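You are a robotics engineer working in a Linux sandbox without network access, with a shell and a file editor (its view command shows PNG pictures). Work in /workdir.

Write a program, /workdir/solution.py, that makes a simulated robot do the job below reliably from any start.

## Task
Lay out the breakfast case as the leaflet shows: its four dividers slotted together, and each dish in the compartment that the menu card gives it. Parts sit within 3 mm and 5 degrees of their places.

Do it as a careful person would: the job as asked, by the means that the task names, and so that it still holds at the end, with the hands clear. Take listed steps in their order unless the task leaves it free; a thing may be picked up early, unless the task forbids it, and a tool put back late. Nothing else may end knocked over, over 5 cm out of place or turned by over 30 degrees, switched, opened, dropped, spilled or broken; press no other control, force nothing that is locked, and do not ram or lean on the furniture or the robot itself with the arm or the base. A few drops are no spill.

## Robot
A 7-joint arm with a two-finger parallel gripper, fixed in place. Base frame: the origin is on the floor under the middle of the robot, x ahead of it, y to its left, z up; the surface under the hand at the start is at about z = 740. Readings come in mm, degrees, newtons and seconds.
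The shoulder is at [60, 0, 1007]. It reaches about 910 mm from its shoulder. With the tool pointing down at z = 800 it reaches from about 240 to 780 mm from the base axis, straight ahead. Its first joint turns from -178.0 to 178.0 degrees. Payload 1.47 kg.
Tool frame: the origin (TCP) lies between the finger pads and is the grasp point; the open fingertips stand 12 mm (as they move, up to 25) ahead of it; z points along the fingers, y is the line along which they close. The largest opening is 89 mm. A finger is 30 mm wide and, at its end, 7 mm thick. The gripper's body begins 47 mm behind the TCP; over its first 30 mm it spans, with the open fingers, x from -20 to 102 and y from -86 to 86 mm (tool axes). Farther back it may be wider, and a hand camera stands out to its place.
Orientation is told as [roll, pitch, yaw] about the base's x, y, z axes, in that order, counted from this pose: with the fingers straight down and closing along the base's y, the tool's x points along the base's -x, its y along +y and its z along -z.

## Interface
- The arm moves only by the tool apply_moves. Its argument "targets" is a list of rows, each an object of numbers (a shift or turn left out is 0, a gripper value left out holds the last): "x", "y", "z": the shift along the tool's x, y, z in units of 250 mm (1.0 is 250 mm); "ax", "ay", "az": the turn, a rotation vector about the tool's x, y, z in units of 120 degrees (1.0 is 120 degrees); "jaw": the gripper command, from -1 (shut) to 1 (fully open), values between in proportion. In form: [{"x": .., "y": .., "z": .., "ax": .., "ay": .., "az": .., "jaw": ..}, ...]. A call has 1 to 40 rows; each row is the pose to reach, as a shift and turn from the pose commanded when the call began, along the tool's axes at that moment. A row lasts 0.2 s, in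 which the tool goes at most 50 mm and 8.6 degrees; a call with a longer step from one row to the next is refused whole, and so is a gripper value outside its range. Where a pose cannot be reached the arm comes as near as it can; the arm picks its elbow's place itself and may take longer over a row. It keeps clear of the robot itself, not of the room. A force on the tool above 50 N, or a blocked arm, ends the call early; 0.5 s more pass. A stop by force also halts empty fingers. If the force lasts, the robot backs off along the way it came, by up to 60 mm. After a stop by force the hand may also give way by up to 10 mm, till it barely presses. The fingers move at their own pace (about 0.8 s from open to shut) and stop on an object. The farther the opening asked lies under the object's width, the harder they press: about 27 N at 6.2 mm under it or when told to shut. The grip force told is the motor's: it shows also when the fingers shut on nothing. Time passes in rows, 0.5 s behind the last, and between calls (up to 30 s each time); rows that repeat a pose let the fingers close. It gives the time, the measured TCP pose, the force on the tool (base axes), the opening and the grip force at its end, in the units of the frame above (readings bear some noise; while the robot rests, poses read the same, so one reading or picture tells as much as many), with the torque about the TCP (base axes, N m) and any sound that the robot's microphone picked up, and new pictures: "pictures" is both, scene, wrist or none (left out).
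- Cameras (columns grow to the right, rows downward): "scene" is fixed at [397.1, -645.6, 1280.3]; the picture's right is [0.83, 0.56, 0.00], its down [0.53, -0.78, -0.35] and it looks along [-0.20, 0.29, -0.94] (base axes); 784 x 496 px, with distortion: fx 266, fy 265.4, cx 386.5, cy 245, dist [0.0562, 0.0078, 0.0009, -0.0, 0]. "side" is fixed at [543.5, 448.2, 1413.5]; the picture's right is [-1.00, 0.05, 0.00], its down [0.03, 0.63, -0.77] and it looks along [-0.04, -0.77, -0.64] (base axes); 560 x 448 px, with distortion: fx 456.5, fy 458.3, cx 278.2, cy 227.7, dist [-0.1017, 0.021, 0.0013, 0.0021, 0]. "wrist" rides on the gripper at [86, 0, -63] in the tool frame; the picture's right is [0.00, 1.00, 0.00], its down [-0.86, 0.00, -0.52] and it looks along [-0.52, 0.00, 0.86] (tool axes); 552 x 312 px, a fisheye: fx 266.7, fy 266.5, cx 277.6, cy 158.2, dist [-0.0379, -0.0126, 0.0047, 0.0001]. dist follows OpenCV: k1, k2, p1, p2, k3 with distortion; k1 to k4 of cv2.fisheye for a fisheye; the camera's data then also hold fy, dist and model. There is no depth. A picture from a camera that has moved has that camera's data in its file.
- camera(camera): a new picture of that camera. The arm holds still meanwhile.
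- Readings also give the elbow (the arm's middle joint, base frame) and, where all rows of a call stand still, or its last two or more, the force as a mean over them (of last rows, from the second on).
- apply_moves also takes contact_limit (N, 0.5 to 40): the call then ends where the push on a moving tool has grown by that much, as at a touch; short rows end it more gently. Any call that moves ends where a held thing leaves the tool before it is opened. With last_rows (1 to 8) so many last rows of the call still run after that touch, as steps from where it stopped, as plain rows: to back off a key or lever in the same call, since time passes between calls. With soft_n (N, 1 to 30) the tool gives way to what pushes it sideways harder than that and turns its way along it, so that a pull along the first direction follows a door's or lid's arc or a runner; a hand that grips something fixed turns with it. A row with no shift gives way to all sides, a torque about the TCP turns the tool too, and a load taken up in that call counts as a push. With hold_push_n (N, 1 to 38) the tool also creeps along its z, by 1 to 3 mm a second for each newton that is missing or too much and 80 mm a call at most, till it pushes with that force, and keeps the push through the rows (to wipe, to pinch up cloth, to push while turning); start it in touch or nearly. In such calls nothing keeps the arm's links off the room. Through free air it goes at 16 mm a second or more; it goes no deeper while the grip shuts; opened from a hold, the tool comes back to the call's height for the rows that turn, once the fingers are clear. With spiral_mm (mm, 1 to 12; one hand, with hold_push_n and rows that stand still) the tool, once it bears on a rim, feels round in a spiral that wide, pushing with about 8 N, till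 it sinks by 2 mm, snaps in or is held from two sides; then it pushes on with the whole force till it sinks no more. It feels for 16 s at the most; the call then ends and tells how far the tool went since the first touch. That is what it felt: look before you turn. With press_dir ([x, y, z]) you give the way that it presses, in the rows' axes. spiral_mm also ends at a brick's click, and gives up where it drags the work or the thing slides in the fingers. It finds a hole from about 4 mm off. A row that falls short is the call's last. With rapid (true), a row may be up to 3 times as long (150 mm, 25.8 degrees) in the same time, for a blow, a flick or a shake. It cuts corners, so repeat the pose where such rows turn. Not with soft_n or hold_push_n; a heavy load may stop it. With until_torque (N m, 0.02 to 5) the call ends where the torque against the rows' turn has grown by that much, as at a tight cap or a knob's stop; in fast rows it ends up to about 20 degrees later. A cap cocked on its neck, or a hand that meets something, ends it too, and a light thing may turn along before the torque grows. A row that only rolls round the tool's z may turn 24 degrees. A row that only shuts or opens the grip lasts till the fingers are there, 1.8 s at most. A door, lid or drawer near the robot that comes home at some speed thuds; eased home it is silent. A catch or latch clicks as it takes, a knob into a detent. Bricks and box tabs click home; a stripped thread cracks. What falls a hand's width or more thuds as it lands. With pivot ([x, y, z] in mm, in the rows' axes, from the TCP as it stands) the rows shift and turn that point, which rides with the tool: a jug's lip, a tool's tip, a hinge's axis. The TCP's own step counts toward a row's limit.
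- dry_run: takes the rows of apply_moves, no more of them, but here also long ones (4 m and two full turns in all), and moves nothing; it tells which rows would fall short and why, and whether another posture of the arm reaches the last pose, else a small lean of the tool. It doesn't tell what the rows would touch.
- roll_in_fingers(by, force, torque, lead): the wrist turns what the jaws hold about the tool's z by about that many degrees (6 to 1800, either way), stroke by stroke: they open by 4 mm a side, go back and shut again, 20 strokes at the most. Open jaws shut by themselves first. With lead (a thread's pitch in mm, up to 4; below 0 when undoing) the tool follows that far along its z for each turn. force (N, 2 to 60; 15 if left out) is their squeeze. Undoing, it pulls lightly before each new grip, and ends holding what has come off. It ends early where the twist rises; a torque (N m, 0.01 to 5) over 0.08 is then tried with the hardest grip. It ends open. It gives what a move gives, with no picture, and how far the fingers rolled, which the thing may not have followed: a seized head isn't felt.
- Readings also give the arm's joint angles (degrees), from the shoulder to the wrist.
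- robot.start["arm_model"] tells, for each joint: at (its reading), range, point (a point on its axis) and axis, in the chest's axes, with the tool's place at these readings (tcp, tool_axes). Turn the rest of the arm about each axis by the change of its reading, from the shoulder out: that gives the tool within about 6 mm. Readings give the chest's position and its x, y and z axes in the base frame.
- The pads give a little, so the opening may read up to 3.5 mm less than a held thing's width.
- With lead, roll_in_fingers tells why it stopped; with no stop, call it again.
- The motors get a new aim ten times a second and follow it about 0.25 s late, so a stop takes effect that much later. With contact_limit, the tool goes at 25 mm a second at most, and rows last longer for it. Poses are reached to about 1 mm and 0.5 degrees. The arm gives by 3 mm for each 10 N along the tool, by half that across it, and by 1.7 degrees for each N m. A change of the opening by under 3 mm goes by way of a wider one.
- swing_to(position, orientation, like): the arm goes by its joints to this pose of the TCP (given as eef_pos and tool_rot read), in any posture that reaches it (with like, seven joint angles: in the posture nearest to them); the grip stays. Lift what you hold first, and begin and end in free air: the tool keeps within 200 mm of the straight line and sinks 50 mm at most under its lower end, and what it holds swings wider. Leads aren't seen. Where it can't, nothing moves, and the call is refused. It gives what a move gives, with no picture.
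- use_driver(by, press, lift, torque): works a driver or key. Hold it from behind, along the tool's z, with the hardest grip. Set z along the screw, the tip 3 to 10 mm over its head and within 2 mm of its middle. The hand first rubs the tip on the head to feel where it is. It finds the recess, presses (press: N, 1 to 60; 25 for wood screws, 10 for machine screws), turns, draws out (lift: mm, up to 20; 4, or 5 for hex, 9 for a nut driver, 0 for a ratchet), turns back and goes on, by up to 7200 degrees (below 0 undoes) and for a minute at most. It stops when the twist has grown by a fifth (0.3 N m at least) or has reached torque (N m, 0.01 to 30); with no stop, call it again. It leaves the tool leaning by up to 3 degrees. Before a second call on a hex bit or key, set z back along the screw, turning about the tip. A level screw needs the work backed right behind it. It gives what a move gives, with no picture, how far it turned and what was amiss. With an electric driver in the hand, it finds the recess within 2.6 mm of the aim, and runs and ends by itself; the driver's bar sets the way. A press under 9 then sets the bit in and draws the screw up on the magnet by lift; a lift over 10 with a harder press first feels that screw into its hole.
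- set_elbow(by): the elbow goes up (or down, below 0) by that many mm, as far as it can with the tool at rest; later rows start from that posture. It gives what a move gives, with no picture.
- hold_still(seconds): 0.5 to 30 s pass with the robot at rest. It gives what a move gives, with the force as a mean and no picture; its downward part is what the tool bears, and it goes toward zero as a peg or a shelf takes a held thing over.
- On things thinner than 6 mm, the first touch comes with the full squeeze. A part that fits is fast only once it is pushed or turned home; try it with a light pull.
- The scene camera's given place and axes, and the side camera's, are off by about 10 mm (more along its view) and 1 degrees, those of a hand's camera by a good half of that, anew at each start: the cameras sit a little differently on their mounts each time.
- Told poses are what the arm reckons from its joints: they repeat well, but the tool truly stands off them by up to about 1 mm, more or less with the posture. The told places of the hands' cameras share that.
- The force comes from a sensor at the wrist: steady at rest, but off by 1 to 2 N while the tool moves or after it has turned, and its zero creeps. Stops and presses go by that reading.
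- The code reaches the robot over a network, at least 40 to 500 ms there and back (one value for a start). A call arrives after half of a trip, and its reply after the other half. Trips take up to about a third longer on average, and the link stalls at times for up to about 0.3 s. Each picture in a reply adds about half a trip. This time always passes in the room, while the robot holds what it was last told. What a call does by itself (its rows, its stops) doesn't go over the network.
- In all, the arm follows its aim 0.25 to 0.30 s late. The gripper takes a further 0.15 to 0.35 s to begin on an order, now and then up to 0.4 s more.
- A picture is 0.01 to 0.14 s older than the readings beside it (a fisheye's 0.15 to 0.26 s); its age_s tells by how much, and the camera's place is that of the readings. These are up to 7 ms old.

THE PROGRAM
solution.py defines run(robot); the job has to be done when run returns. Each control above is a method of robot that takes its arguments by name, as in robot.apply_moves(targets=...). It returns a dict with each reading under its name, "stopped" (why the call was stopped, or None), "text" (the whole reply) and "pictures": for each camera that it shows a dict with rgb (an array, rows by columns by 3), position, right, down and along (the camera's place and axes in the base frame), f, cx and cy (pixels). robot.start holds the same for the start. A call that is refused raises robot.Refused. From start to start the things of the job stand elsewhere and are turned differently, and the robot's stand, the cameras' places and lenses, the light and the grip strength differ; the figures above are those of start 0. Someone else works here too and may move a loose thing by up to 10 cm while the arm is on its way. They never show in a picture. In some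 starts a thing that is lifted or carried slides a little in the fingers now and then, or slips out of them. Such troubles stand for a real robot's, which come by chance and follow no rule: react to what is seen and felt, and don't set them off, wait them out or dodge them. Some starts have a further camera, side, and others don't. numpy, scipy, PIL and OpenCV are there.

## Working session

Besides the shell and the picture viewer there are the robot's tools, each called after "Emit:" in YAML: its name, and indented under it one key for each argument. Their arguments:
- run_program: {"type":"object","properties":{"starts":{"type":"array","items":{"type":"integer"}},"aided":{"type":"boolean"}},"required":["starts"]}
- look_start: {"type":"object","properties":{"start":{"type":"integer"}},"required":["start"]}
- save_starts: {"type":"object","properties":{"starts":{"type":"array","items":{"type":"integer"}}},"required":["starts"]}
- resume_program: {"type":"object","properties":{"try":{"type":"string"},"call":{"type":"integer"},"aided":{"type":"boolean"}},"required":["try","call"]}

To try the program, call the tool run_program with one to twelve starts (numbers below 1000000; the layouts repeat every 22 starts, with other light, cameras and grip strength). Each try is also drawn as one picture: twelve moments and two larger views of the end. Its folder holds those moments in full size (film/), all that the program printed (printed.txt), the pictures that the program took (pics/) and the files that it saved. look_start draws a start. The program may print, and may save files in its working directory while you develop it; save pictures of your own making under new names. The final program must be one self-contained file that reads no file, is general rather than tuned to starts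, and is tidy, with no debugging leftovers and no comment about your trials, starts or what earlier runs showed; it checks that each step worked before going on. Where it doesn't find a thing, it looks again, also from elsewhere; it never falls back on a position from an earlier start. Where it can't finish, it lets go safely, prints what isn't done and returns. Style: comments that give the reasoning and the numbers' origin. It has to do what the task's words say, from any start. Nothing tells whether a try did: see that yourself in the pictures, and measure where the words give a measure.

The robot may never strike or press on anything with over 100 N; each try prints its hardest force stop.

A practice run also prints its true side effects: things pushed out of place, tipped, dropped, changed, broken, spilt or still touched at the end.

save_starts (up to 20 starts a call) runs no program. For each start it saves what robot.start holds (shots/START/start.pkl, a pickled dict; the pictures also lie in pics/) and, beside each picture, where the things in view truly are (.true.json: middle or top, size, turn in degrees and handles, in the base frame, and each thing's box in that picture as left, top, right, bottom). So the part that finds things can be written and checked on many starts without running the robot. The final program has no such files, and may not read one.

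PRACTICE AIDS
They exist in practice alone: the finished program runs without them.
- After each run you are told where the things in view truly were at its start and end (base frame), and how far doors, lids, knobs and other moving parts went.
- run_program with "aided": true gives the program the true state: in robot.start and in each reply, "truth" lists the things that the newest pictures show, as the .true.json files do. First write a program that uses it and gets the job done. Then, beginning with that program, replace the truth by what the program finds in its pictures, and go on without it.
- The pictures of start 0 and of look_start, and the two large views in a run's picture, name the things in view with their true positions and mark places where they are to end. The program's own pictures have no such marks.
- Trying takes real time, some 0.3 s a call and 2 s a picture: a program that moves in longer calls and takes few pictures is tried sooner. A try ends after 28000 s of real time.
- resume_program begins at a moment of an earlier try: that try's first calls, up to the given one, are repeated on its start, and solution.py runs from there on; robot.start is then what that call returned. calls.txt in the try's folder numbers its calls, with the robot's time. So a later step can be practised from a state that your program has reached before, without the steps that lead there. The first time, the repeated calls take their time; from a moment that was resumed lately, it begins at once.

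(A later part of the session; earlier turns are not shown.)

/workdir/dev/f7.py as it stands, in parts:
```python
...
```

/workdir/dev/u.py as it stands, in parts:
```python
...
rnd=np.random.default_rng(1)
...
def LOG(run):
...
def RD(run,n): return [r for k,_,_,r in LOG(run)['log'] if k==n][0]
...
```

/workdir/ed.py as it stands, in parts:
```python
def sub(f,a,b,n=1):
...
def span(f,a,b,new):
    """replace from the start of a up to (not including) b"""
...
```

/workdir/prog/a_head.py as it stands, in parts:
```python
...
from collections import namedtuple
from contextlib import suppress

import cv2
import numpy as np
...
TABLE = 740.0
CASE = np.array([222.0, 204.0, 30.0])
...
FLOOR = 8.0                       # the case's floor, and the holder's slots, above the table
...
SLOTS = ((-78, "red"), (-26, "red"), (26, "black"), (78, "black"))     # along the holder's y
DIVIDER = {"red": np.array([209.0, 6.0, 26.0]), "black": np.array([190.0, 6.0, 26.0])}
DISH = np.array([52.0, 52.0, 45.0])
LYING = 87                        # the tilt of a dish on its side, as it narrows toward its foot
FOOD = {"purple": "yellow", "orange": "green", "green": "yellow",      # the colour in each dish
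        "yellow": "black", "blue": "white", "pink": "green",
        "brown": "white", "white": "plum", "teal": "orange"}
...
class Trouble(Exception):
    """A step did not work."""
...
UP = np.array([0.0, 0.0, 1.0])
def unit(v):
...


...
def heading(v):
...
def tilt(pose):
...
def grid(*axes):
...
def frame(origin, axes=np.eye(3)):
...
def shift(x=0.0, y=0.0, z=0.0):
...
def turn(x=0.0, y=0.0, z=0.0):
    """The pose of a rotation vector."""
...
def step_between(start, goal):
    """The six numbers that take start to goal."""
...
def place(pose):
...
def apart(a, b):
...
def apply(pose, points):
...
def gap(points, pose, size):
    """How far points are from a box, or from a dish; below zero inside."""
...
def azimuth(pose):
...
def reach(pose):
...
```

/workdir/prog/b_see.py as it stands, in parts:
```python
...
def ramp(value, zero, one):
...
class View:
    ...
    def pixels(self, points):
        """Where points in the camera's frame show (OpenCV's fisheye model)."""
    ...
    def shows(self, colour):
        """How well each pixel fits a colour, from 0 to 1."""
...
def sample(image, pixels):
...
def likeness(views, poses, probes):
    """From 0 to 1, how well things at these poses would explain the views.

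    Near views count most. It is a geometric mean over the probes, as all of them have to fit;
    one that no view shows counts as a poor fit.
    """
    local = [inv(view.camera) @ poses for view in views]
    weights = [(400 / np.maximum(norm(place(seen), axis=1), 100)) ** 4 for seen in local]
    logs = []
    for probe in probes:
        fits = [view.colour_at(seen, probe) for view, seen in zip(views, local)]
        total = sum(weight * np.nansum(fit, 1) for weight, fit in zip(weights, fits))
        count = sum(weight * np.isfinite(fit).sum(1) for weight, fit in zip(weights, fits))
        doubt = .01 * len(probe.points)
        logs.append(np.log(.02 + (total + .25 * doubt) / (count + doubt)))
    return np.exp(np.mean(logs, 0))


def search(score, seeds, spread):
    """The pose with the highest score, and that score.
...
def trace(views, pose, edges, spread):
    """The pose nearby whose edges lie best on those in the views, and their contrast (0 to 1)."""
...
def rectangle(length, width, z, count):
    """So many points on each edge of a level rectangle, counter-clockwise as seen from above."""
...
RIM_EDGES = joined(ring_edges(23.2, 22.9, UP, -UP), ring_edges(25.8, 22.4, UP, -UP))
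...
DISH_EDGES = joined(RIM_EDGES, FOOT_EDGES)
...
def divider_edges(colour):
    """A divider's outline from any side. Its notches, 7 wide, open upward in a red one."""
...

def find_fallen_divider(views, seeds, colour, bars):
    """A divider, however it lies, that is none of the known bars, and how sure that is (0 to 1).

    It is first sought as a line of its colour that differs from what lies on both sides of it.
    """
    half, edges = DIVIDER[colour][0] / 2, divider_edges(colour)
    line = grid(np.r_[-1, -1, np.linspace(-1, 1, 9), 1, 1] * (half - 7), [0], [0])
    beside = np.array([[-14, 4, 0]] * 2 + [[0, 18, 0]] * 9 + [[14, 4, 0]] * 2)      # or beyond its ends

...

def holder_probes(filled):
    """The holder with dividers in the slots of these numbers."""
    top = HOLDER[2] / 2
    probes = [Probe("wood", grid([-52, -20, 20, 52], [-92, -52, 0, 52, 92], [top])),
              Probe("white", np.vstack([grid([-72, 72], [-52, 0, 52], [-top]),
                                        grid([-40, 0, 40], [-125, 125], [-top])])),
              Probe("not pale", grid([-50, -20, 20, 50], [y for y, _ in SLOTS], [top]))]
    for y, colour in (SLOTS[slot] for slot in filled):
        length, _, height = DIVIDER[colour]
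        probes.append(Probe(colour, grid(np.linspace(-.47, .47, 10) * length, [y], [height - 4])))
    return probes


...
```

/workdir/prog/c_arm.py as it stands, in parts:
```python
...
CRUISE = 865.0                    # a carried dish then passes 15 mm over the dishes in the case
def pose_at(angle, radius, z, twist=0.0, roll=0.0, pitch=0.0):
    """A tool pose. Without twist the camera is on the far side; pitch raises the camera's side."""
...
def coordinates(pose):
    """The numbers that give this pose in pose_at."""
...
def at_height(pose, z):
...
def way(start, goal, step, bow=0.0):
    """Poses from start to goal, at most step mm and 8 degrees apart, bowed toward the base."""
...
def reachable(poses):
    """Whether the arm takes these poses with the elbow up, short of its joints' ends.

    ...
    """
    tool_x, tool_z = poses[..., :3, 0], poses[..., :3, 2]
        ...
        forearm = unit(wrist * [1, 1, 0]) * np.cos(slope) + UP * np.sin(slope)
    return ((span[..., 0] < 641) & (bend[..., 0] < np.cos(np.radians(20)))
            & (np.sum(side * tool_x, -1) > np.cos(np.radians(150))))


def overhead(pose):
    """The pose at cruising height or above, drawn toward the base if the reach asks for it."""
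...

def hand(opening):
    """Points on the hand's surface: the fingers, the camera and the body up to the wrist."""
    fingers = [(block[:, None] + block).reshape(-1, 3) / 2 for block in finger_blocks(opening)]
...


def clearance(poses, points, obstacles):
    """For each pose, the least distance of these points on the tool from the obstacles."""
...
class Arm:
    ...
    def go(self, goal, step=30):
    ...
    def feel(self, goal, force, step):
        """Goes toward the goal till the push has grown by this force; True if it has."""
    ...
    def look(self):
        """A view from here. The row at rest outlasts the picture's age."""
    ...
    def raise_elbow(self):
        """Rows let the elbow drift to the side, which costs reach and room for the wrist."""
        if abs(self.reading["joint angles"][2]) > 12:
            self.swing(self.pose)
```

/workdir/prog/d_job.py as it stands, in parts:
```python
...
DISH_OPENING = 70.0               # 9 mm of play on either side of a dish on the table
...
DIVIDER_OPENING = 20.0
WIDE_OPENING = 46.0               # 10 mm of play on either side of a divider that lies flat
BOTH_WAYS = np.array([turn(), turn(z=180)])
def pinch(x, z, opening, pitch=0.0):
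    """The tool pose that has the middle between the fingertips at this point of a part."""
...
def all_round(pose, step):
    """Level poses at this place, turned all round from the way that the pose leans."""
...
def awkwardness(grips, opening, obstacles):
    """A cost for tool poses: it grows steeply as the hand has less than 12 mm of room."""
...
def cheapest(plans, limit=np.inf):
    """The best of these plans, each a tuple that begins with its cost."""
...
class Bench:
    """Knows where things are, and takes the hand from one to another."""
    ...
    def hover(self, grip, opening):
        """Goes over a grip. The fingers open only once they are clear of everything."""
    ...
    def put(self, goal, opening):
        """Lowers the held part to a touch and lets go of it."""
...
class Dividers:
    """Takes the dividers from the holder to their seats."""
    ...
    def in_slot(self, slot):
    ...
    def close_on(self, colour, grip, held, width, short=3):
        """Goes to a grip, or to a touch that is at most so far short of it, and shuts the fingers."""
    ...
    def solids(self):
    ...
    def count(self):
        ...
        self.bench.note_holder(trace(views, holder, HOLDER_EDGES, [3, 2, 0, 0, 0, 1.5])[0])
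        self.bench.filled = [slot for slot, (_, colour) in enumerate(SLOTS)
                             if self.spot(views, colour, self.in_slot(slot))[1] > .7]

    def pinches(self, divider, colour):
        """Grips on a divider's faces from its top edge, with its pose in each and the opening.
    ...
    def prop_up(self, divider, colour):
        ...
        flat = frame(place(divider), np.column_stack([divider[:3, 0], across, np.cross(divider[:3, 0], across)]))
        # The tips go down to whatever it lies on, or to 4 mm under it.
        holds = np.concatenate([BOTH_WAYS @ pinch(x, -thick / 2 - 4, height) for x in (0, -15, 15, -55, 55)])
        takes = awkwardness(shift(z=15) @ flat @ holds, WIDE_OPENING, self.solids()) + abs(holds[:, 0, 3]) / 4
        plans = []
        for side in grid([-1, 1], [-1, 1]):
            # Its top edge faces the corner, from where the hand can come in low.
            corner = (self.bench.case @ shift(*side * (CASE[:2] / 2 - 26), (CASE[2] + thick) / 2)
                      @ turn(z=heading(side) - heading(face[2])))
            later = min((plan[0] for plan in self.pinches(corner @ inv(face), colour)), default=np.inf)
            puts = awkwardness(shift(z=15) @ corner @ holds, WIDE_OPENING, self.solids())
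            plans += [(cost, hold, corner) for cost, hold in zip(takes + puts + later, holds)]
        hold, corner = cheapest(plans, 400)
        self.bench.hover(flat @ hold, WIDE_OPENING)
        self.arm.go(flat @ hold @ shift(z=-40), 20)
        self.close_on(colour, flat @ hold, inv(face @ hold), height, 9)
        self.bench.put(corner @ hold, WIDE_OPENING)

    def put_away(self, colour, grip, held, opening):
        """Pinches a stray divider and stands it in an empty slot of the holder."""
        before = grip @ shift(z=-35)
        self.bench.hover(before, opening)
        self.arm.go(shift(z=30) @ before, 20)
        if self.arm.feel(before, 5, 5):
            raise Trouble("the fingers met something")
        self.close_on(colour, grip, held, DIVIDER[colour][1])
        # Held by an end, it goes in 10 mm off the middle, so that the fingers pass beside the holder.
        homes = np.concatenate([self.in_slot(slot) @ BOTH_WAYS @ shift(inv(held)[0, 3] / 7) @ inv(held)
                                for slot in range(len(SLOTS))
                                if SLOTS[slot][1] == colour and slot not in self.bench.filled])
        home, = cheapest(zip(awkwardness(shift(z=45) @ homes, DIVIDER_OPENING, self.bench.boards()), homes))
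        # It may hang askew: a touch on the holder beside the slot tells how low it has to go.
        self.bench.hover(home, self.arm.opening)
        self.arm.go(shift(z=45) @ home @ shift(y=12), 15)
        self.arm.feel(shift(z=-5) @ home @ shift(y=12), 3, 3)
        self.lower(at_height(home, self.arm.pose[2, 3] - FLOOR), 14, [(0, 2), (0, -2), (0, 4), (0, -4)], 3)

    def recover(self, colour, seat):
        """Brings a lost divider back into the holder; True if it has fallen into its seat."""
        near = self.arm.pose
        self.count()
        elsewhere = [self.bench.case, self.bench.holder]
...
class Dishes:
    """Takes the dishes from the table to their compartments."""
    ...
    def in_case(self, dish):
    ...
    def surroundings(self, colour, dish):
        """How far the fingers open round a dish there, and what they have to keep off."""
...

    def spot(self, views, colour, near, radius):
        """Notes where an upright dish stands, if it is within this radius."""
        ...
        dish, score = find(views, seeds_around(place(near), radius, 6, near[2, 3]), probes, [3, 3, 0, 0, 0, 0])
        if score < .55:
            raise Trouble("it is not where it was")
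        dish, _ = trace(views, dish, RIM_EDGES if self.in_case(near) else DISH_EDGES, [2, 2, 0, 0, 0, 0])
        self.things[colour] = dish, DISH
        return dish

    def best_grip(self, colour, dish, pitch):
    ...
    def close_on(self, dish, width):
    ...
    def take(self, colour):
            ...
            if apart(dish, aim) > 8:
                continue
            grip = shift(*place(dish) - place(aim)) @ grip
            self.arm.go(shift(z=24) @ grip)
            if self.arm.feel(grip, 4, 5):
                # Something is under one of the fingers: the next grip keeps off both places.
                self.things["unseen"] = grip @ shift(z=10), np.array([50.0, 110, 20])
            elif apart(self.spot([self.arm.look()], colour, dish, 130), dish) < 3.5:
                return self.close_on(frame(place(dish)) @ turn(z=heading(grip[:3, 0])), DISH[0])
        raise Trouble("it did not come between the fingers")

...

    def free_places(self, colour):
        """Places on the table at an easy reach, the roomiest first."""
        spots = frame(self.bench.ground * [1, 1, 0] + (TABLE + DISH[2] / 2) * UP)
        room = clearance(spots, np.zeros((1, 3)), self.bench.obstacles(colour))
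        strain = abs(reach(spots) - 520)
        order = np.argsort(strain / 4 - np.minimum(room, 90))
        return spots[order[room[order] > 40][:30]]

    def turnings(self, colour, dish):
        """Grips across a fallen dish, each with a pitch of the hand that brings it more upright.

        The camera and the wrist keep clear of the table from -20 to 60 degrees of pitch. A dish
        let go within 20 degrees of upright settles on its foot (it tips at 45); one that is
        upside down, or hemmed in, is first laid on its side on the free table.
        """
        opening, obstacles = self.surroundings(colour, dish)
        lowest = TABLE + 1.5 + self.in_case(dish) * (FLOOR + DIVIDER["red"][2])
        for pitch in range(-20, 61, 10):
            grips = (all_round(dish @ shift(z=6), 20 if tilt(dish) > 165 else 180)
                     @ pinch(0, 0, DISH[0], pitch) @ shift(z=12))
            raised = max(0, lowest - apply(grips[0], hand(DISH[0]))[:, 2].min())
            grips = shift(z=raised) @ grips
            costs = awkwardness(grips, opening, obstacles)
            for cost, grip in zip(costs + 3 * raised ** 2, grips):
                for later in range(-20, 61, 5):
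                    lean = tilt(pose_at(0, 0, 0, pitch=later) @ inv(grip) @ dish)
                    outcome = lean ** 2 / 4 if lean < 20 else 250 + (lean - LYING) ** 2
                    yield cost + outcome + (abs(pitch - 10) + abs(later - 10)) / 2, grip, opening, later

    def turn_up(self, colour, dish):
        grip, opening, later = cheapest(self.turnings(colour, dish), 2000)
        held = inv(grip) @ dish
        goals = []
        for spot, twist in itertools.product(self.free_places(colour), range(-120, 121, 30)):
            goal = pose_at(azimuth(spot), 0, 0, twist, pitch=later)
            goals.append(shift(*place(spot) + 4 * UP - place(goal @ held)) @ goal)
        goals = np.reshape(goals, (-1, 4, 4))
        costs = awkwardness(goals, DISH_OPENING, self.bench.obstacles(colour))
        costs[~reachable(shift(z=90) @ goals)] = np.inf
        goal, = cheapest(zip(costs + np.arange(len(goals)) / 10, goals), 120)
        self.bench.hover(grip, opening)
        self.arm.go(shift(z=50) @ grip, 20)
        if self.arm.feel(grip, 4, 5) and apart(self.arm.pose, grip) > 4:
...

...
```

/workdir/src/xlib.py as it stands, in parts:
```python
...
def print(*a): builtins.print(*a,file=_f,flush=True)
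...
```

```bash
cd /workdir; cat > /tmp/e.py <<'E'
from ed import *
sub('c_arm.py','''    return ((span[..., 0] < 641) & (bend[..., 0] < np.cos(np.radians(20)))
            & (np.sum(side * tool_x, -1) > np.cos(np.radians(150))))''','''    # The wrist stays well bent, and bent downward: if it straightens, the forearm spins round.
    downward = -np.sum(unit(tool_z - bend * forearm) * unit(UP - np.sin(slope) * forearm), -1)
    return ((span[..., 0] < 641) & (bend[..., 0] < np.cos(np.radians(20))) & (downward > np.cos(np.radians(72)))
            & (np.sum(side * tool_x, -1) > np.cos(np.radians(150))))''')
sub('c_arm.py','''        if abs(self.reading["joint angles"][2]) > 12:''','''        if abs(self.reading["joint angles"][2]) > 12 or abs(self.reading["joint angles"][4]) > 100:''')
span('b_see.py','        doubt = .01 * len','    return np.exp(np.mean(logs','''        shown = ramp(np.isfinite(fits).sum((0, 2)), 0, .3 * len(probe.points))
        logs.append(np.log(.02 + shown * total / (count + 1e-9) + (1 - shown) * .25))
''')
sub('b_see.py','one that no view shows counts','one that hardly shows counts')
span('b_see.py','def find_fallen_divider(','def holder_probes','''def settle_divider(views, bar, colour):
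    """How a divider that runs along this pose's x lies, and the contrast of its outline."""
    edges = divider_edges(colour)
    guesses = [trace(views, bar @ shift(x) @ turn(x=roll), edges, [6, 2.5, 4, 15, 2.5, 1.5])
               for x, roll in grid([-28, 0, 28], [-90, -45, 0, 45, 90])]
    best, _ = max(guesses, key=lambda guess: guess[1])
    # Only its notches tell its top edge from its bottom edge.
    return max((trace(views, best @ turn(x=roll), edges, [8, 1.5, 1.5, 8, 1, .7]) for roll in (-15, 0, 15, 165, 180, 195)),
               key=lambda guess: guess[1])


def find_fallen_divider(views, seeds, colour, bars):
    """A divider, however it lies, that is none of the known bars, and how sure that is (0 to 1).

    It is first sought as a line of its colour that differs from what lies on both sides of it.
    """
    line = grid(np.linspace(-.46, .46, 10) * DIVIDER[colour][0], [0], [0])

    def score(poses):
        fits = []
        for view in views:
            left, middle, right = (view.pixels(apply(inv(view.camera) @ poses, line + [0, aside, 0]))
                                   for aside in (-18, 0, 18))
            fits.append((.3 + .7 * np.nan_to_num(sample(view.shows(colour), middle), nan=1))
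                        * np.sqrt(view.contrast(middle, left) * view.contrast(middle, right)))
        free = np.all([gap(apply(poses, line), *bar) > 4 for bar in bars + tried], 0)
        return np.sqrt(np.where(free, np.mean(fits, 0), .1)).mean(1)

    tried = []
    for _ in range(3):
        tried.append((search(score, seeds, [6, 3, 5, 0, 4, 2])[0], DIVIDER[colour]))
    poses, contrasts = zip(*(settle_divider(views, bar, colour) for bar, _ in tried))
    tried.clear()
    scores = contrasts * score(np.array(poses))
    return poses[scores.argmax()], scores.max()


''')
sub('d_job.py','''        self.bench.filled = [slot for slot, (_, colour) in enumerate(SLOTS)
                             if self.spot(views, colour, self.in_slot(slot))[1] > .7]
''','''        self.bench.filled = []
        for slot, (_, colour) in enumerate(SLOTS):
            divider, score = self.spot(views, colour, self.in_slot(slot))
            if score > .65:
                divider, _ = settle_divider(views, divider, colour)
                offset = step_between(self.in_slot(slot), divider)
                if abs(divider[2, 2]) > .85 and abs(divider[2, 0]) < .04 and norm(offset[1:3]) < 6:
                    self.bench.filled.append(slot)
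''')
span('d_job.py','''        # The tips go down to whatever''','''    def put_away''','''        # The tips go down to whatever it lies on, or to 4 mm under it.
        holds = np.concatenate([BOTH_WAYS @ pinch(x, -thick / 2 - 4, height) for x in (0, -15, 15, -55, 55, -80, 80)])
        plans = []
        for side in grid([-1, 1], [-1, 1]):
            # Its top edge faces the corner, from where the hand can come in low.
            corner = (self.bench.case @ shift(*side * (CASE[:2] / 2 - 26), (CASE[2] + thick) / 2)
                      @ turn(z=heading(side) - heading(face[2])))
            later = min((plan[0] for plan in self.pinches(corner @ inv(face), colour)), default=np.inf)
            costs = self.edge_costs(flat @ holds) + self.edge_costs(corner @ holds) + abs(holds[:, 0, 3]) / 4
            plans += [(cost + later, hold, corner) for cost, hold in zip(costs, holds)]
        if self.edge_costs(flat @ holds).min() == np.inf:
            self.slide_free(flat, holds, colour)
            return
        hold, corner = cheapest(plans)
        self.bench.hover(flat @ hold, WIDE_OPENING)
        self.arm.go(flat @ hold @ shift(z=-42), 20)
        self.close_on(colour, flat @ hold, inv(face @ hold), height, 9)
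        self.bench.put(corner @ hold, WIDE_OPENING)

    def edge_costs(self, grips):
        costs = awkwardness(shift(z=15) @ grips, WIDE_OPENING, self.solids())
        return np.where(costs < 140, costs, np.inf)

    def slide_free(self, flat, holds, colour):
        """Draws a flat divider that is hemmed in into the open, with the fingertips on top of it."""
        length, thick, height = DIVIDER[colour]
        outline = rectangle(length - 6, height - 6, thick, 20).points
        plans = []
        for slide in grid(range(-75, 76, 25), [-22, 0, 22]):
            if clearance(flat @ frame(np.linspace(0, [*slide, 0], 8)[1:]), outline, self.solids()).min() > 0:
                touches = flat @ shift(y=4 * np.sign(slide[1])) @ BOTH_WAYS @ pinch(0, thick / 2, 0)
                costs = awkwardness(shift(z=15) @ touches, 0, self.solids()) + norm(slide)
                later = self.edge_costs(flat @ shift(*slide) @ holds).min()
                plans += [(cost + later, touch, flat[:3, :2] @ slide) for cost, touch in zip(costs, touches)]
        touch, slide = cheapest(plans)
        self.bench.hover(touch, 0)
        self.arm.go(shift(z=35) @ touch, 20)
        self.arm.feel(shift(z=-6) @ touch, 3, 3)
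        self.arm.go(shift(*slide - UP) @ self.arm.pose, 4)        # 1 mm deeper keeps up a push of 3 N

''')
sub('d_job.py','WIDE_OPENING = 46.0               # 10 mm','WIDE_OPENING = 40.0               # 7 mm')
sub('d_job.py','''        if score < .55:
            raise Trouble("it is not where it was")
        dish, _ = trace(views, dish, RIM_EDGES if self.in_case(near) else DISH_EDGES, [2, 2, 0, 0, 0, 0])
        self.things[colour] = dish, DISH
        return dish
''','''        dish, contrast = self.outline(views, dish)
        if min(score, contrast) < .5:
            raise Trouble("it is not where it was")
        self.things[colour] = dish, DISH
        return dish
''')
sub('d_job.py','''    def spot(self, views, colour, near, radius):''','''    def outline(self, views, dish):
        return trace(views, dish, RIM_EDGES if self.in_case(dish) else DISH_EDGES, [2, 2, 0, 0, 0, 0])

    def spot(self, views, colour, near, radius):''')
sub('d_job.py','''            elif apart(self.spot([self.arm.look()], colour, dish, 130), dish) < 3.5:
''','''                continue
            seen, contrast = self.outline([self.arm.look()], dish)
            if contrast > .5 and apart(seen, dish) < 3.5:
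''')
span('d_job.py','''    def free_places(self''','''        self.bench.hover(grip, opening)''','''    def free_places(self, colour):
        """Places on the table at an easy reach, the roomiest first."""
        spots = frame(np.unique((self.bench.ground / 25).round() * [25, 25, 0], axis=0) + (TABLE + DISH[2] / 2) * UP)
        room = clearance(spots, np.zeros((1, 3)), self.bench.obstacles(colour))
        order = np.argsort(abs(reach(spots) - 520) / 6 - np.minimum(room, 90))
        return spots[order[room[order] > 40][:30]]

    def turnings(self, colour, dish):
        """Grips across a fallen dish, each with a later pitch of the hand and the dish's tilt then.

        The camera and the wrist keep clear of the table from -20 to 60 degrees of pitch. A dish
        let go within 22 degrees of upright settles on its foot (it tips at 45); one that is
        upside down, or hemmed in, is first laid on its side on the free table.
        """
        opening, obstacles = self.surroundings(colour, dish)
        lowest = TABLE + 1.5 + self.in_case(dish) * (FLOOR + DIVIDER["red"][2])
        for pitch in range(-20, 61, 10):
            grips = (all_round(dish @ shift(z=6), 20 if tilt(dish) > 165 else 180)
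                     @ pinch(0, 0, DISH[0], pitch) @ shift(z=12))
            raised = max(0, lowest - apply(grips[0], hand(DISH[0]))[:, 2].min())
            grips = shift(z=raised) @ grips
            for cost, grip in zip(awkwardness(grips, opening, obstacles), grips):
                for later in range(-20, 61, 5) if cost < 150 else ():
                    lean = tilt(pose_at(0, 0, 0, pitch=later) @ inv(grip) @ dish)
                    outcome = lean ** 2 / 4 if lean < 22 else 300 + (lean - LYING) ** 2
                    effort = (abs(pitch - 10) + abs(later - 10)) / 2 + 3 * raised ** 2
                    yield cost + outcome + effort, grip, later, lean

    def resting_place(self, colour, held, pitch, lean):
        """Where the hand can let go of a dish so that it stands, or can be stood up next."""
        for spot in self.free_places(colour):
            goals = np.array([pose_at(azimuth(spot), 0, 0, twist, pitch=pitch) for twist in range(-120, 121, 20)])
            goals = frame(place(spot) + 4 * UP - place(goals @ held)) @ goals
            costs = awkwardness(goals, DISH_OPENING, self.bench.obstacles(colour))
            for goal in goals[[k for k in np.argsort(costs) if costs[k] < 40]]:
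                if reachable(at_height(goal, CRUISE)) and (
                        lean < 22 or any(plan[0] < 200 for plan in self.turnings(colour, goal @ held))):
                    return goal
        return None

    def turn_up(self, colour, dish):
        """Picks up a fallen dish and sets it down more upright; gives where."""
        for _, grip, later, lean in sorted(self.turnings(colour, dish), key=lambda plan: plan[0])[:12]:
            held = inv(grip) @ dish
            goal = self.resting_place(colour, held, later, lean)
            if goal is not None:
                break
        else:
            raise Trouble("the hand cannot get at it")
''')
sub('d_job.py','''        self.bench.hover(grip, opening)
        self.arm.go(shift(z=50)''','''        self.bench.hover(grip, self.surroundings(colour, dish)[0])
        self.arm.go(shift(z=50)''')
sub('c_arm.py','def hand(opening):','@cache\ndef hand(opening):')
sub('a_head.py','from contextlib import suppress\n','from contextlib import suppress\nfrom functools import cache\n')
E
python3 /tmp/e.py; cd dev; python3 f7.py | sed -n 2p;  OMP_NUM_THREADS=1 python3 f5.py | cut -c1-66
cat >> u.py <<'E'
class Fake:
    Refused=KeyError
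    def __init__(s,r): s.start=r
def state(R,n):
    L=LOG(R); k=max(x for x in L['states'] if x<=n); st,arm,seated=pickle.loads(L['states'][k])
    b=Bench(Fake(RD(R,k))); vars(b).update(st); vars(b.arm).update(arm)
    for c in FOOD: b.things[c]=b.things[c][0],DISH
    dv=Dividers(b); dv.seated=seated
    return b,dv,Dishes(b)
E
cat > p2.py <<'E'
from u import *
class Go(Exception): pass
for R,n in(('015_start87',241),('013_start85',150),('013_start86',110),('015_start88',100)):
    b,dv,ds=state(R,n); out=[]
    for k in range(14):
        while True:
            p=place(b.things[rnd.choice(list(FOOD))][0])[:2]+rnd.normal(size=2)*60; t=rnd.choice([87,87,87,180])
            dish=shift(*p,764.5)@turn(z=rnd.uniform(0,360))@turn(y=t)
            if clearance(dish,np.zeros((1,3)),b.obstacles('green'))>27: break
        t0=time.time(); res='none'
        for c,grip,later,lean in sorted(ds.turnings('green',dish),key=lambda p:p[0])[:12]:
            g=ds.resting_place('green',inv(grip)@dish,later,lean); res='noplace'
            if g is not None:
                w=way(overhead(grip),overhead(g),30); res='c%.0f tw%.0f>%.0f p%.0f>%d l%.0f u%d'%(c,coordinates(grip)[3],coordinates(g)[3],coordinates(grip)[5],later,lean,(~reachable(w)).sum()); break
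        out.append('t%d r%.0f %s %.0fs'%(t,reach(dish),res,time.time()-t0))
    print(R,' | '.join(out))
E
python3 p2.py
```

```text
[ 621.70111561 -224.16005565  782.59554993] 11.187449091454967 0.5791383164154265
1 black t19: bar q0.90 d9 | q0.62 d[ 0.  2. -2.] dt142 dy-0 10s [0
12 black t90: bar q0.94 d7 | q0.46 d[-0.  2. -1.] dt2 dy-0 10s [0.
21 red t90: bar q0.86 d8 | q0.39 d[ 0.  1. -0.] dt-1 dy-0 12s [0.7
31 red t7: bar q0.89 d7 | q0.57 d[1. 0. 1.] dt-0 dy-0 13s [0.85, 0
32 black t20: bar q0.81 d81 | q0.60 d[-27. -48. -61.] dt33 dy88 10
43 black t91: bar q0.89 d29 | q0.43 d[-0. -2. -0.] dt11 dy-0 11s [
015_start87 t87 r650 c169 tw37>-101 p-10>60 l17 u0 0s | t87 r442 c300 tw17>-41 p10>10 l87 u0 0s | t180 r529 c513 tw29>-100 p-20>60 l100 u0 0s | t180 r370 c509 tw1>-100 p-20>60 l100 u0 0s | t87 r423 c58 tw121>-101 p-20>60 l7 u2 0s | t180 r726 c514 tw-116>-100 p-20>60 l100 u0 0s | t87 r369 c56 tw92>-101 p-20>60 l7 u0 0s | t180 r654 c623 tw-150>-100 p-20>60 l100 u0 0s | t180 r589 c515 tw76>-100 p-20>60 l100 u0 0s | t180 r498 c509 tw24>-100 p-20>60 l100 u0 0s | t87 r596 c250 tw48>-101 p-10>60 l17 u0 0s | t180 r586 c516 tw-99>-100 p-20>60 l100 u0 0s | t87 r457 c116 tw-151>-101 p-10>60 l17 u0 0s | t87 r460 none 0s
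013_start85 t87 r643 none 0s | t87 r626 none 0s | t87 r488 c61 tw-137>-81 p-20>60 l7 u0 0s | t180 r544 c512 tw-15>-80 p-20>60 l100 u0 0s | t87 r638 c71 tw144>-81 p-20>60 l7 u7 0s | t87 r422 c63 tw-111>-81 p-20>60 l7 u0 0s | t180 r465 c513 tw-34>-80 p-20>60 l100 u0 0s | t180 r658 c511 tw69>-80 p-20>60 l100 u0 0s | t87 r668 none 0s | t87 r618 c123 tw74>-20 p50>-20 l17 u0 0s | t180 r657 c516 tw80>-80 p-20>60 l100 u0 0s | t87 r664 c351 tw57>0 p10>10 l87 u0 0s | t87 r665 none 0s | t180 r445 c512 tw-25>-80 p-20>60 l100 u0 0s
013_start86 t87 r339 c185 tw-14>-81 p-10>60 l17 u0 0s | t180 r567 c510 tw44>-120 p-20>60 l100 u0 0s | t87 r496 c58 tw121>-81 p-20>60 l7 u4 0s | t87 r638 c198 tw77>0 p60>-20 l7 u0 0s | t87 r321 none 0s | t180 r389 c516 tw100>-120 p-20>60 l100 u0 0s | t87 r627 c98 tw-39>-81 p-20>60 l7 u0 0s | t180 r386 c509 tw-1>-120 p-20>60 l100 u0 0s | t87 r620 none 0s | t87 r495 c392 tw-42>0 p0>0 l87 u0 0s | t87 r295 c52 tw16>-81 p-20>60 l7 u0 0s | t87 r350 c117 tw-146>-81 p-10>60 l17 u0 0s | t87 r676 c72 tw114>-81 p-20>60 l7 u2 0s | t87 r535 c117 tw-86>-81 p-20>60 l7 u0 0s
015_start88 t87 r349 c300 tw-9>-20 p10>10 l87 u0 0s | t87 r457 c58 tw36>-101 p-20>60 l7 u0 0s | t87 r386 c157 tw70>-101 p-20>60 l7 u0 0s | t87 r821 none 0s | t87 r433 c300 tw-11>-20 p10>10 l87 u0 0s | t87 r522 c372 tw14>-20 p10>10 l87 u0 0s | t87 r586 c323 tw-14>-20 p-10>-10 l87 u0 0s | t87 r453 none 0s | t87 r413 c55 tw-89>-101 p-20>60 l7 u0 0s | t180 r602 c509 tw-3>-80 p-20>60 l100 u0 0s | t180 r640 c510 tw39>-80 p-20>60 l100 u0 0s | t87 r328 c116 tw-152>-101 p-10>60 l17 u0 0s | t87 r403 none 0s | t180 r706 c559 tw149>-80 p-20>60 l100 u2 0s
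```

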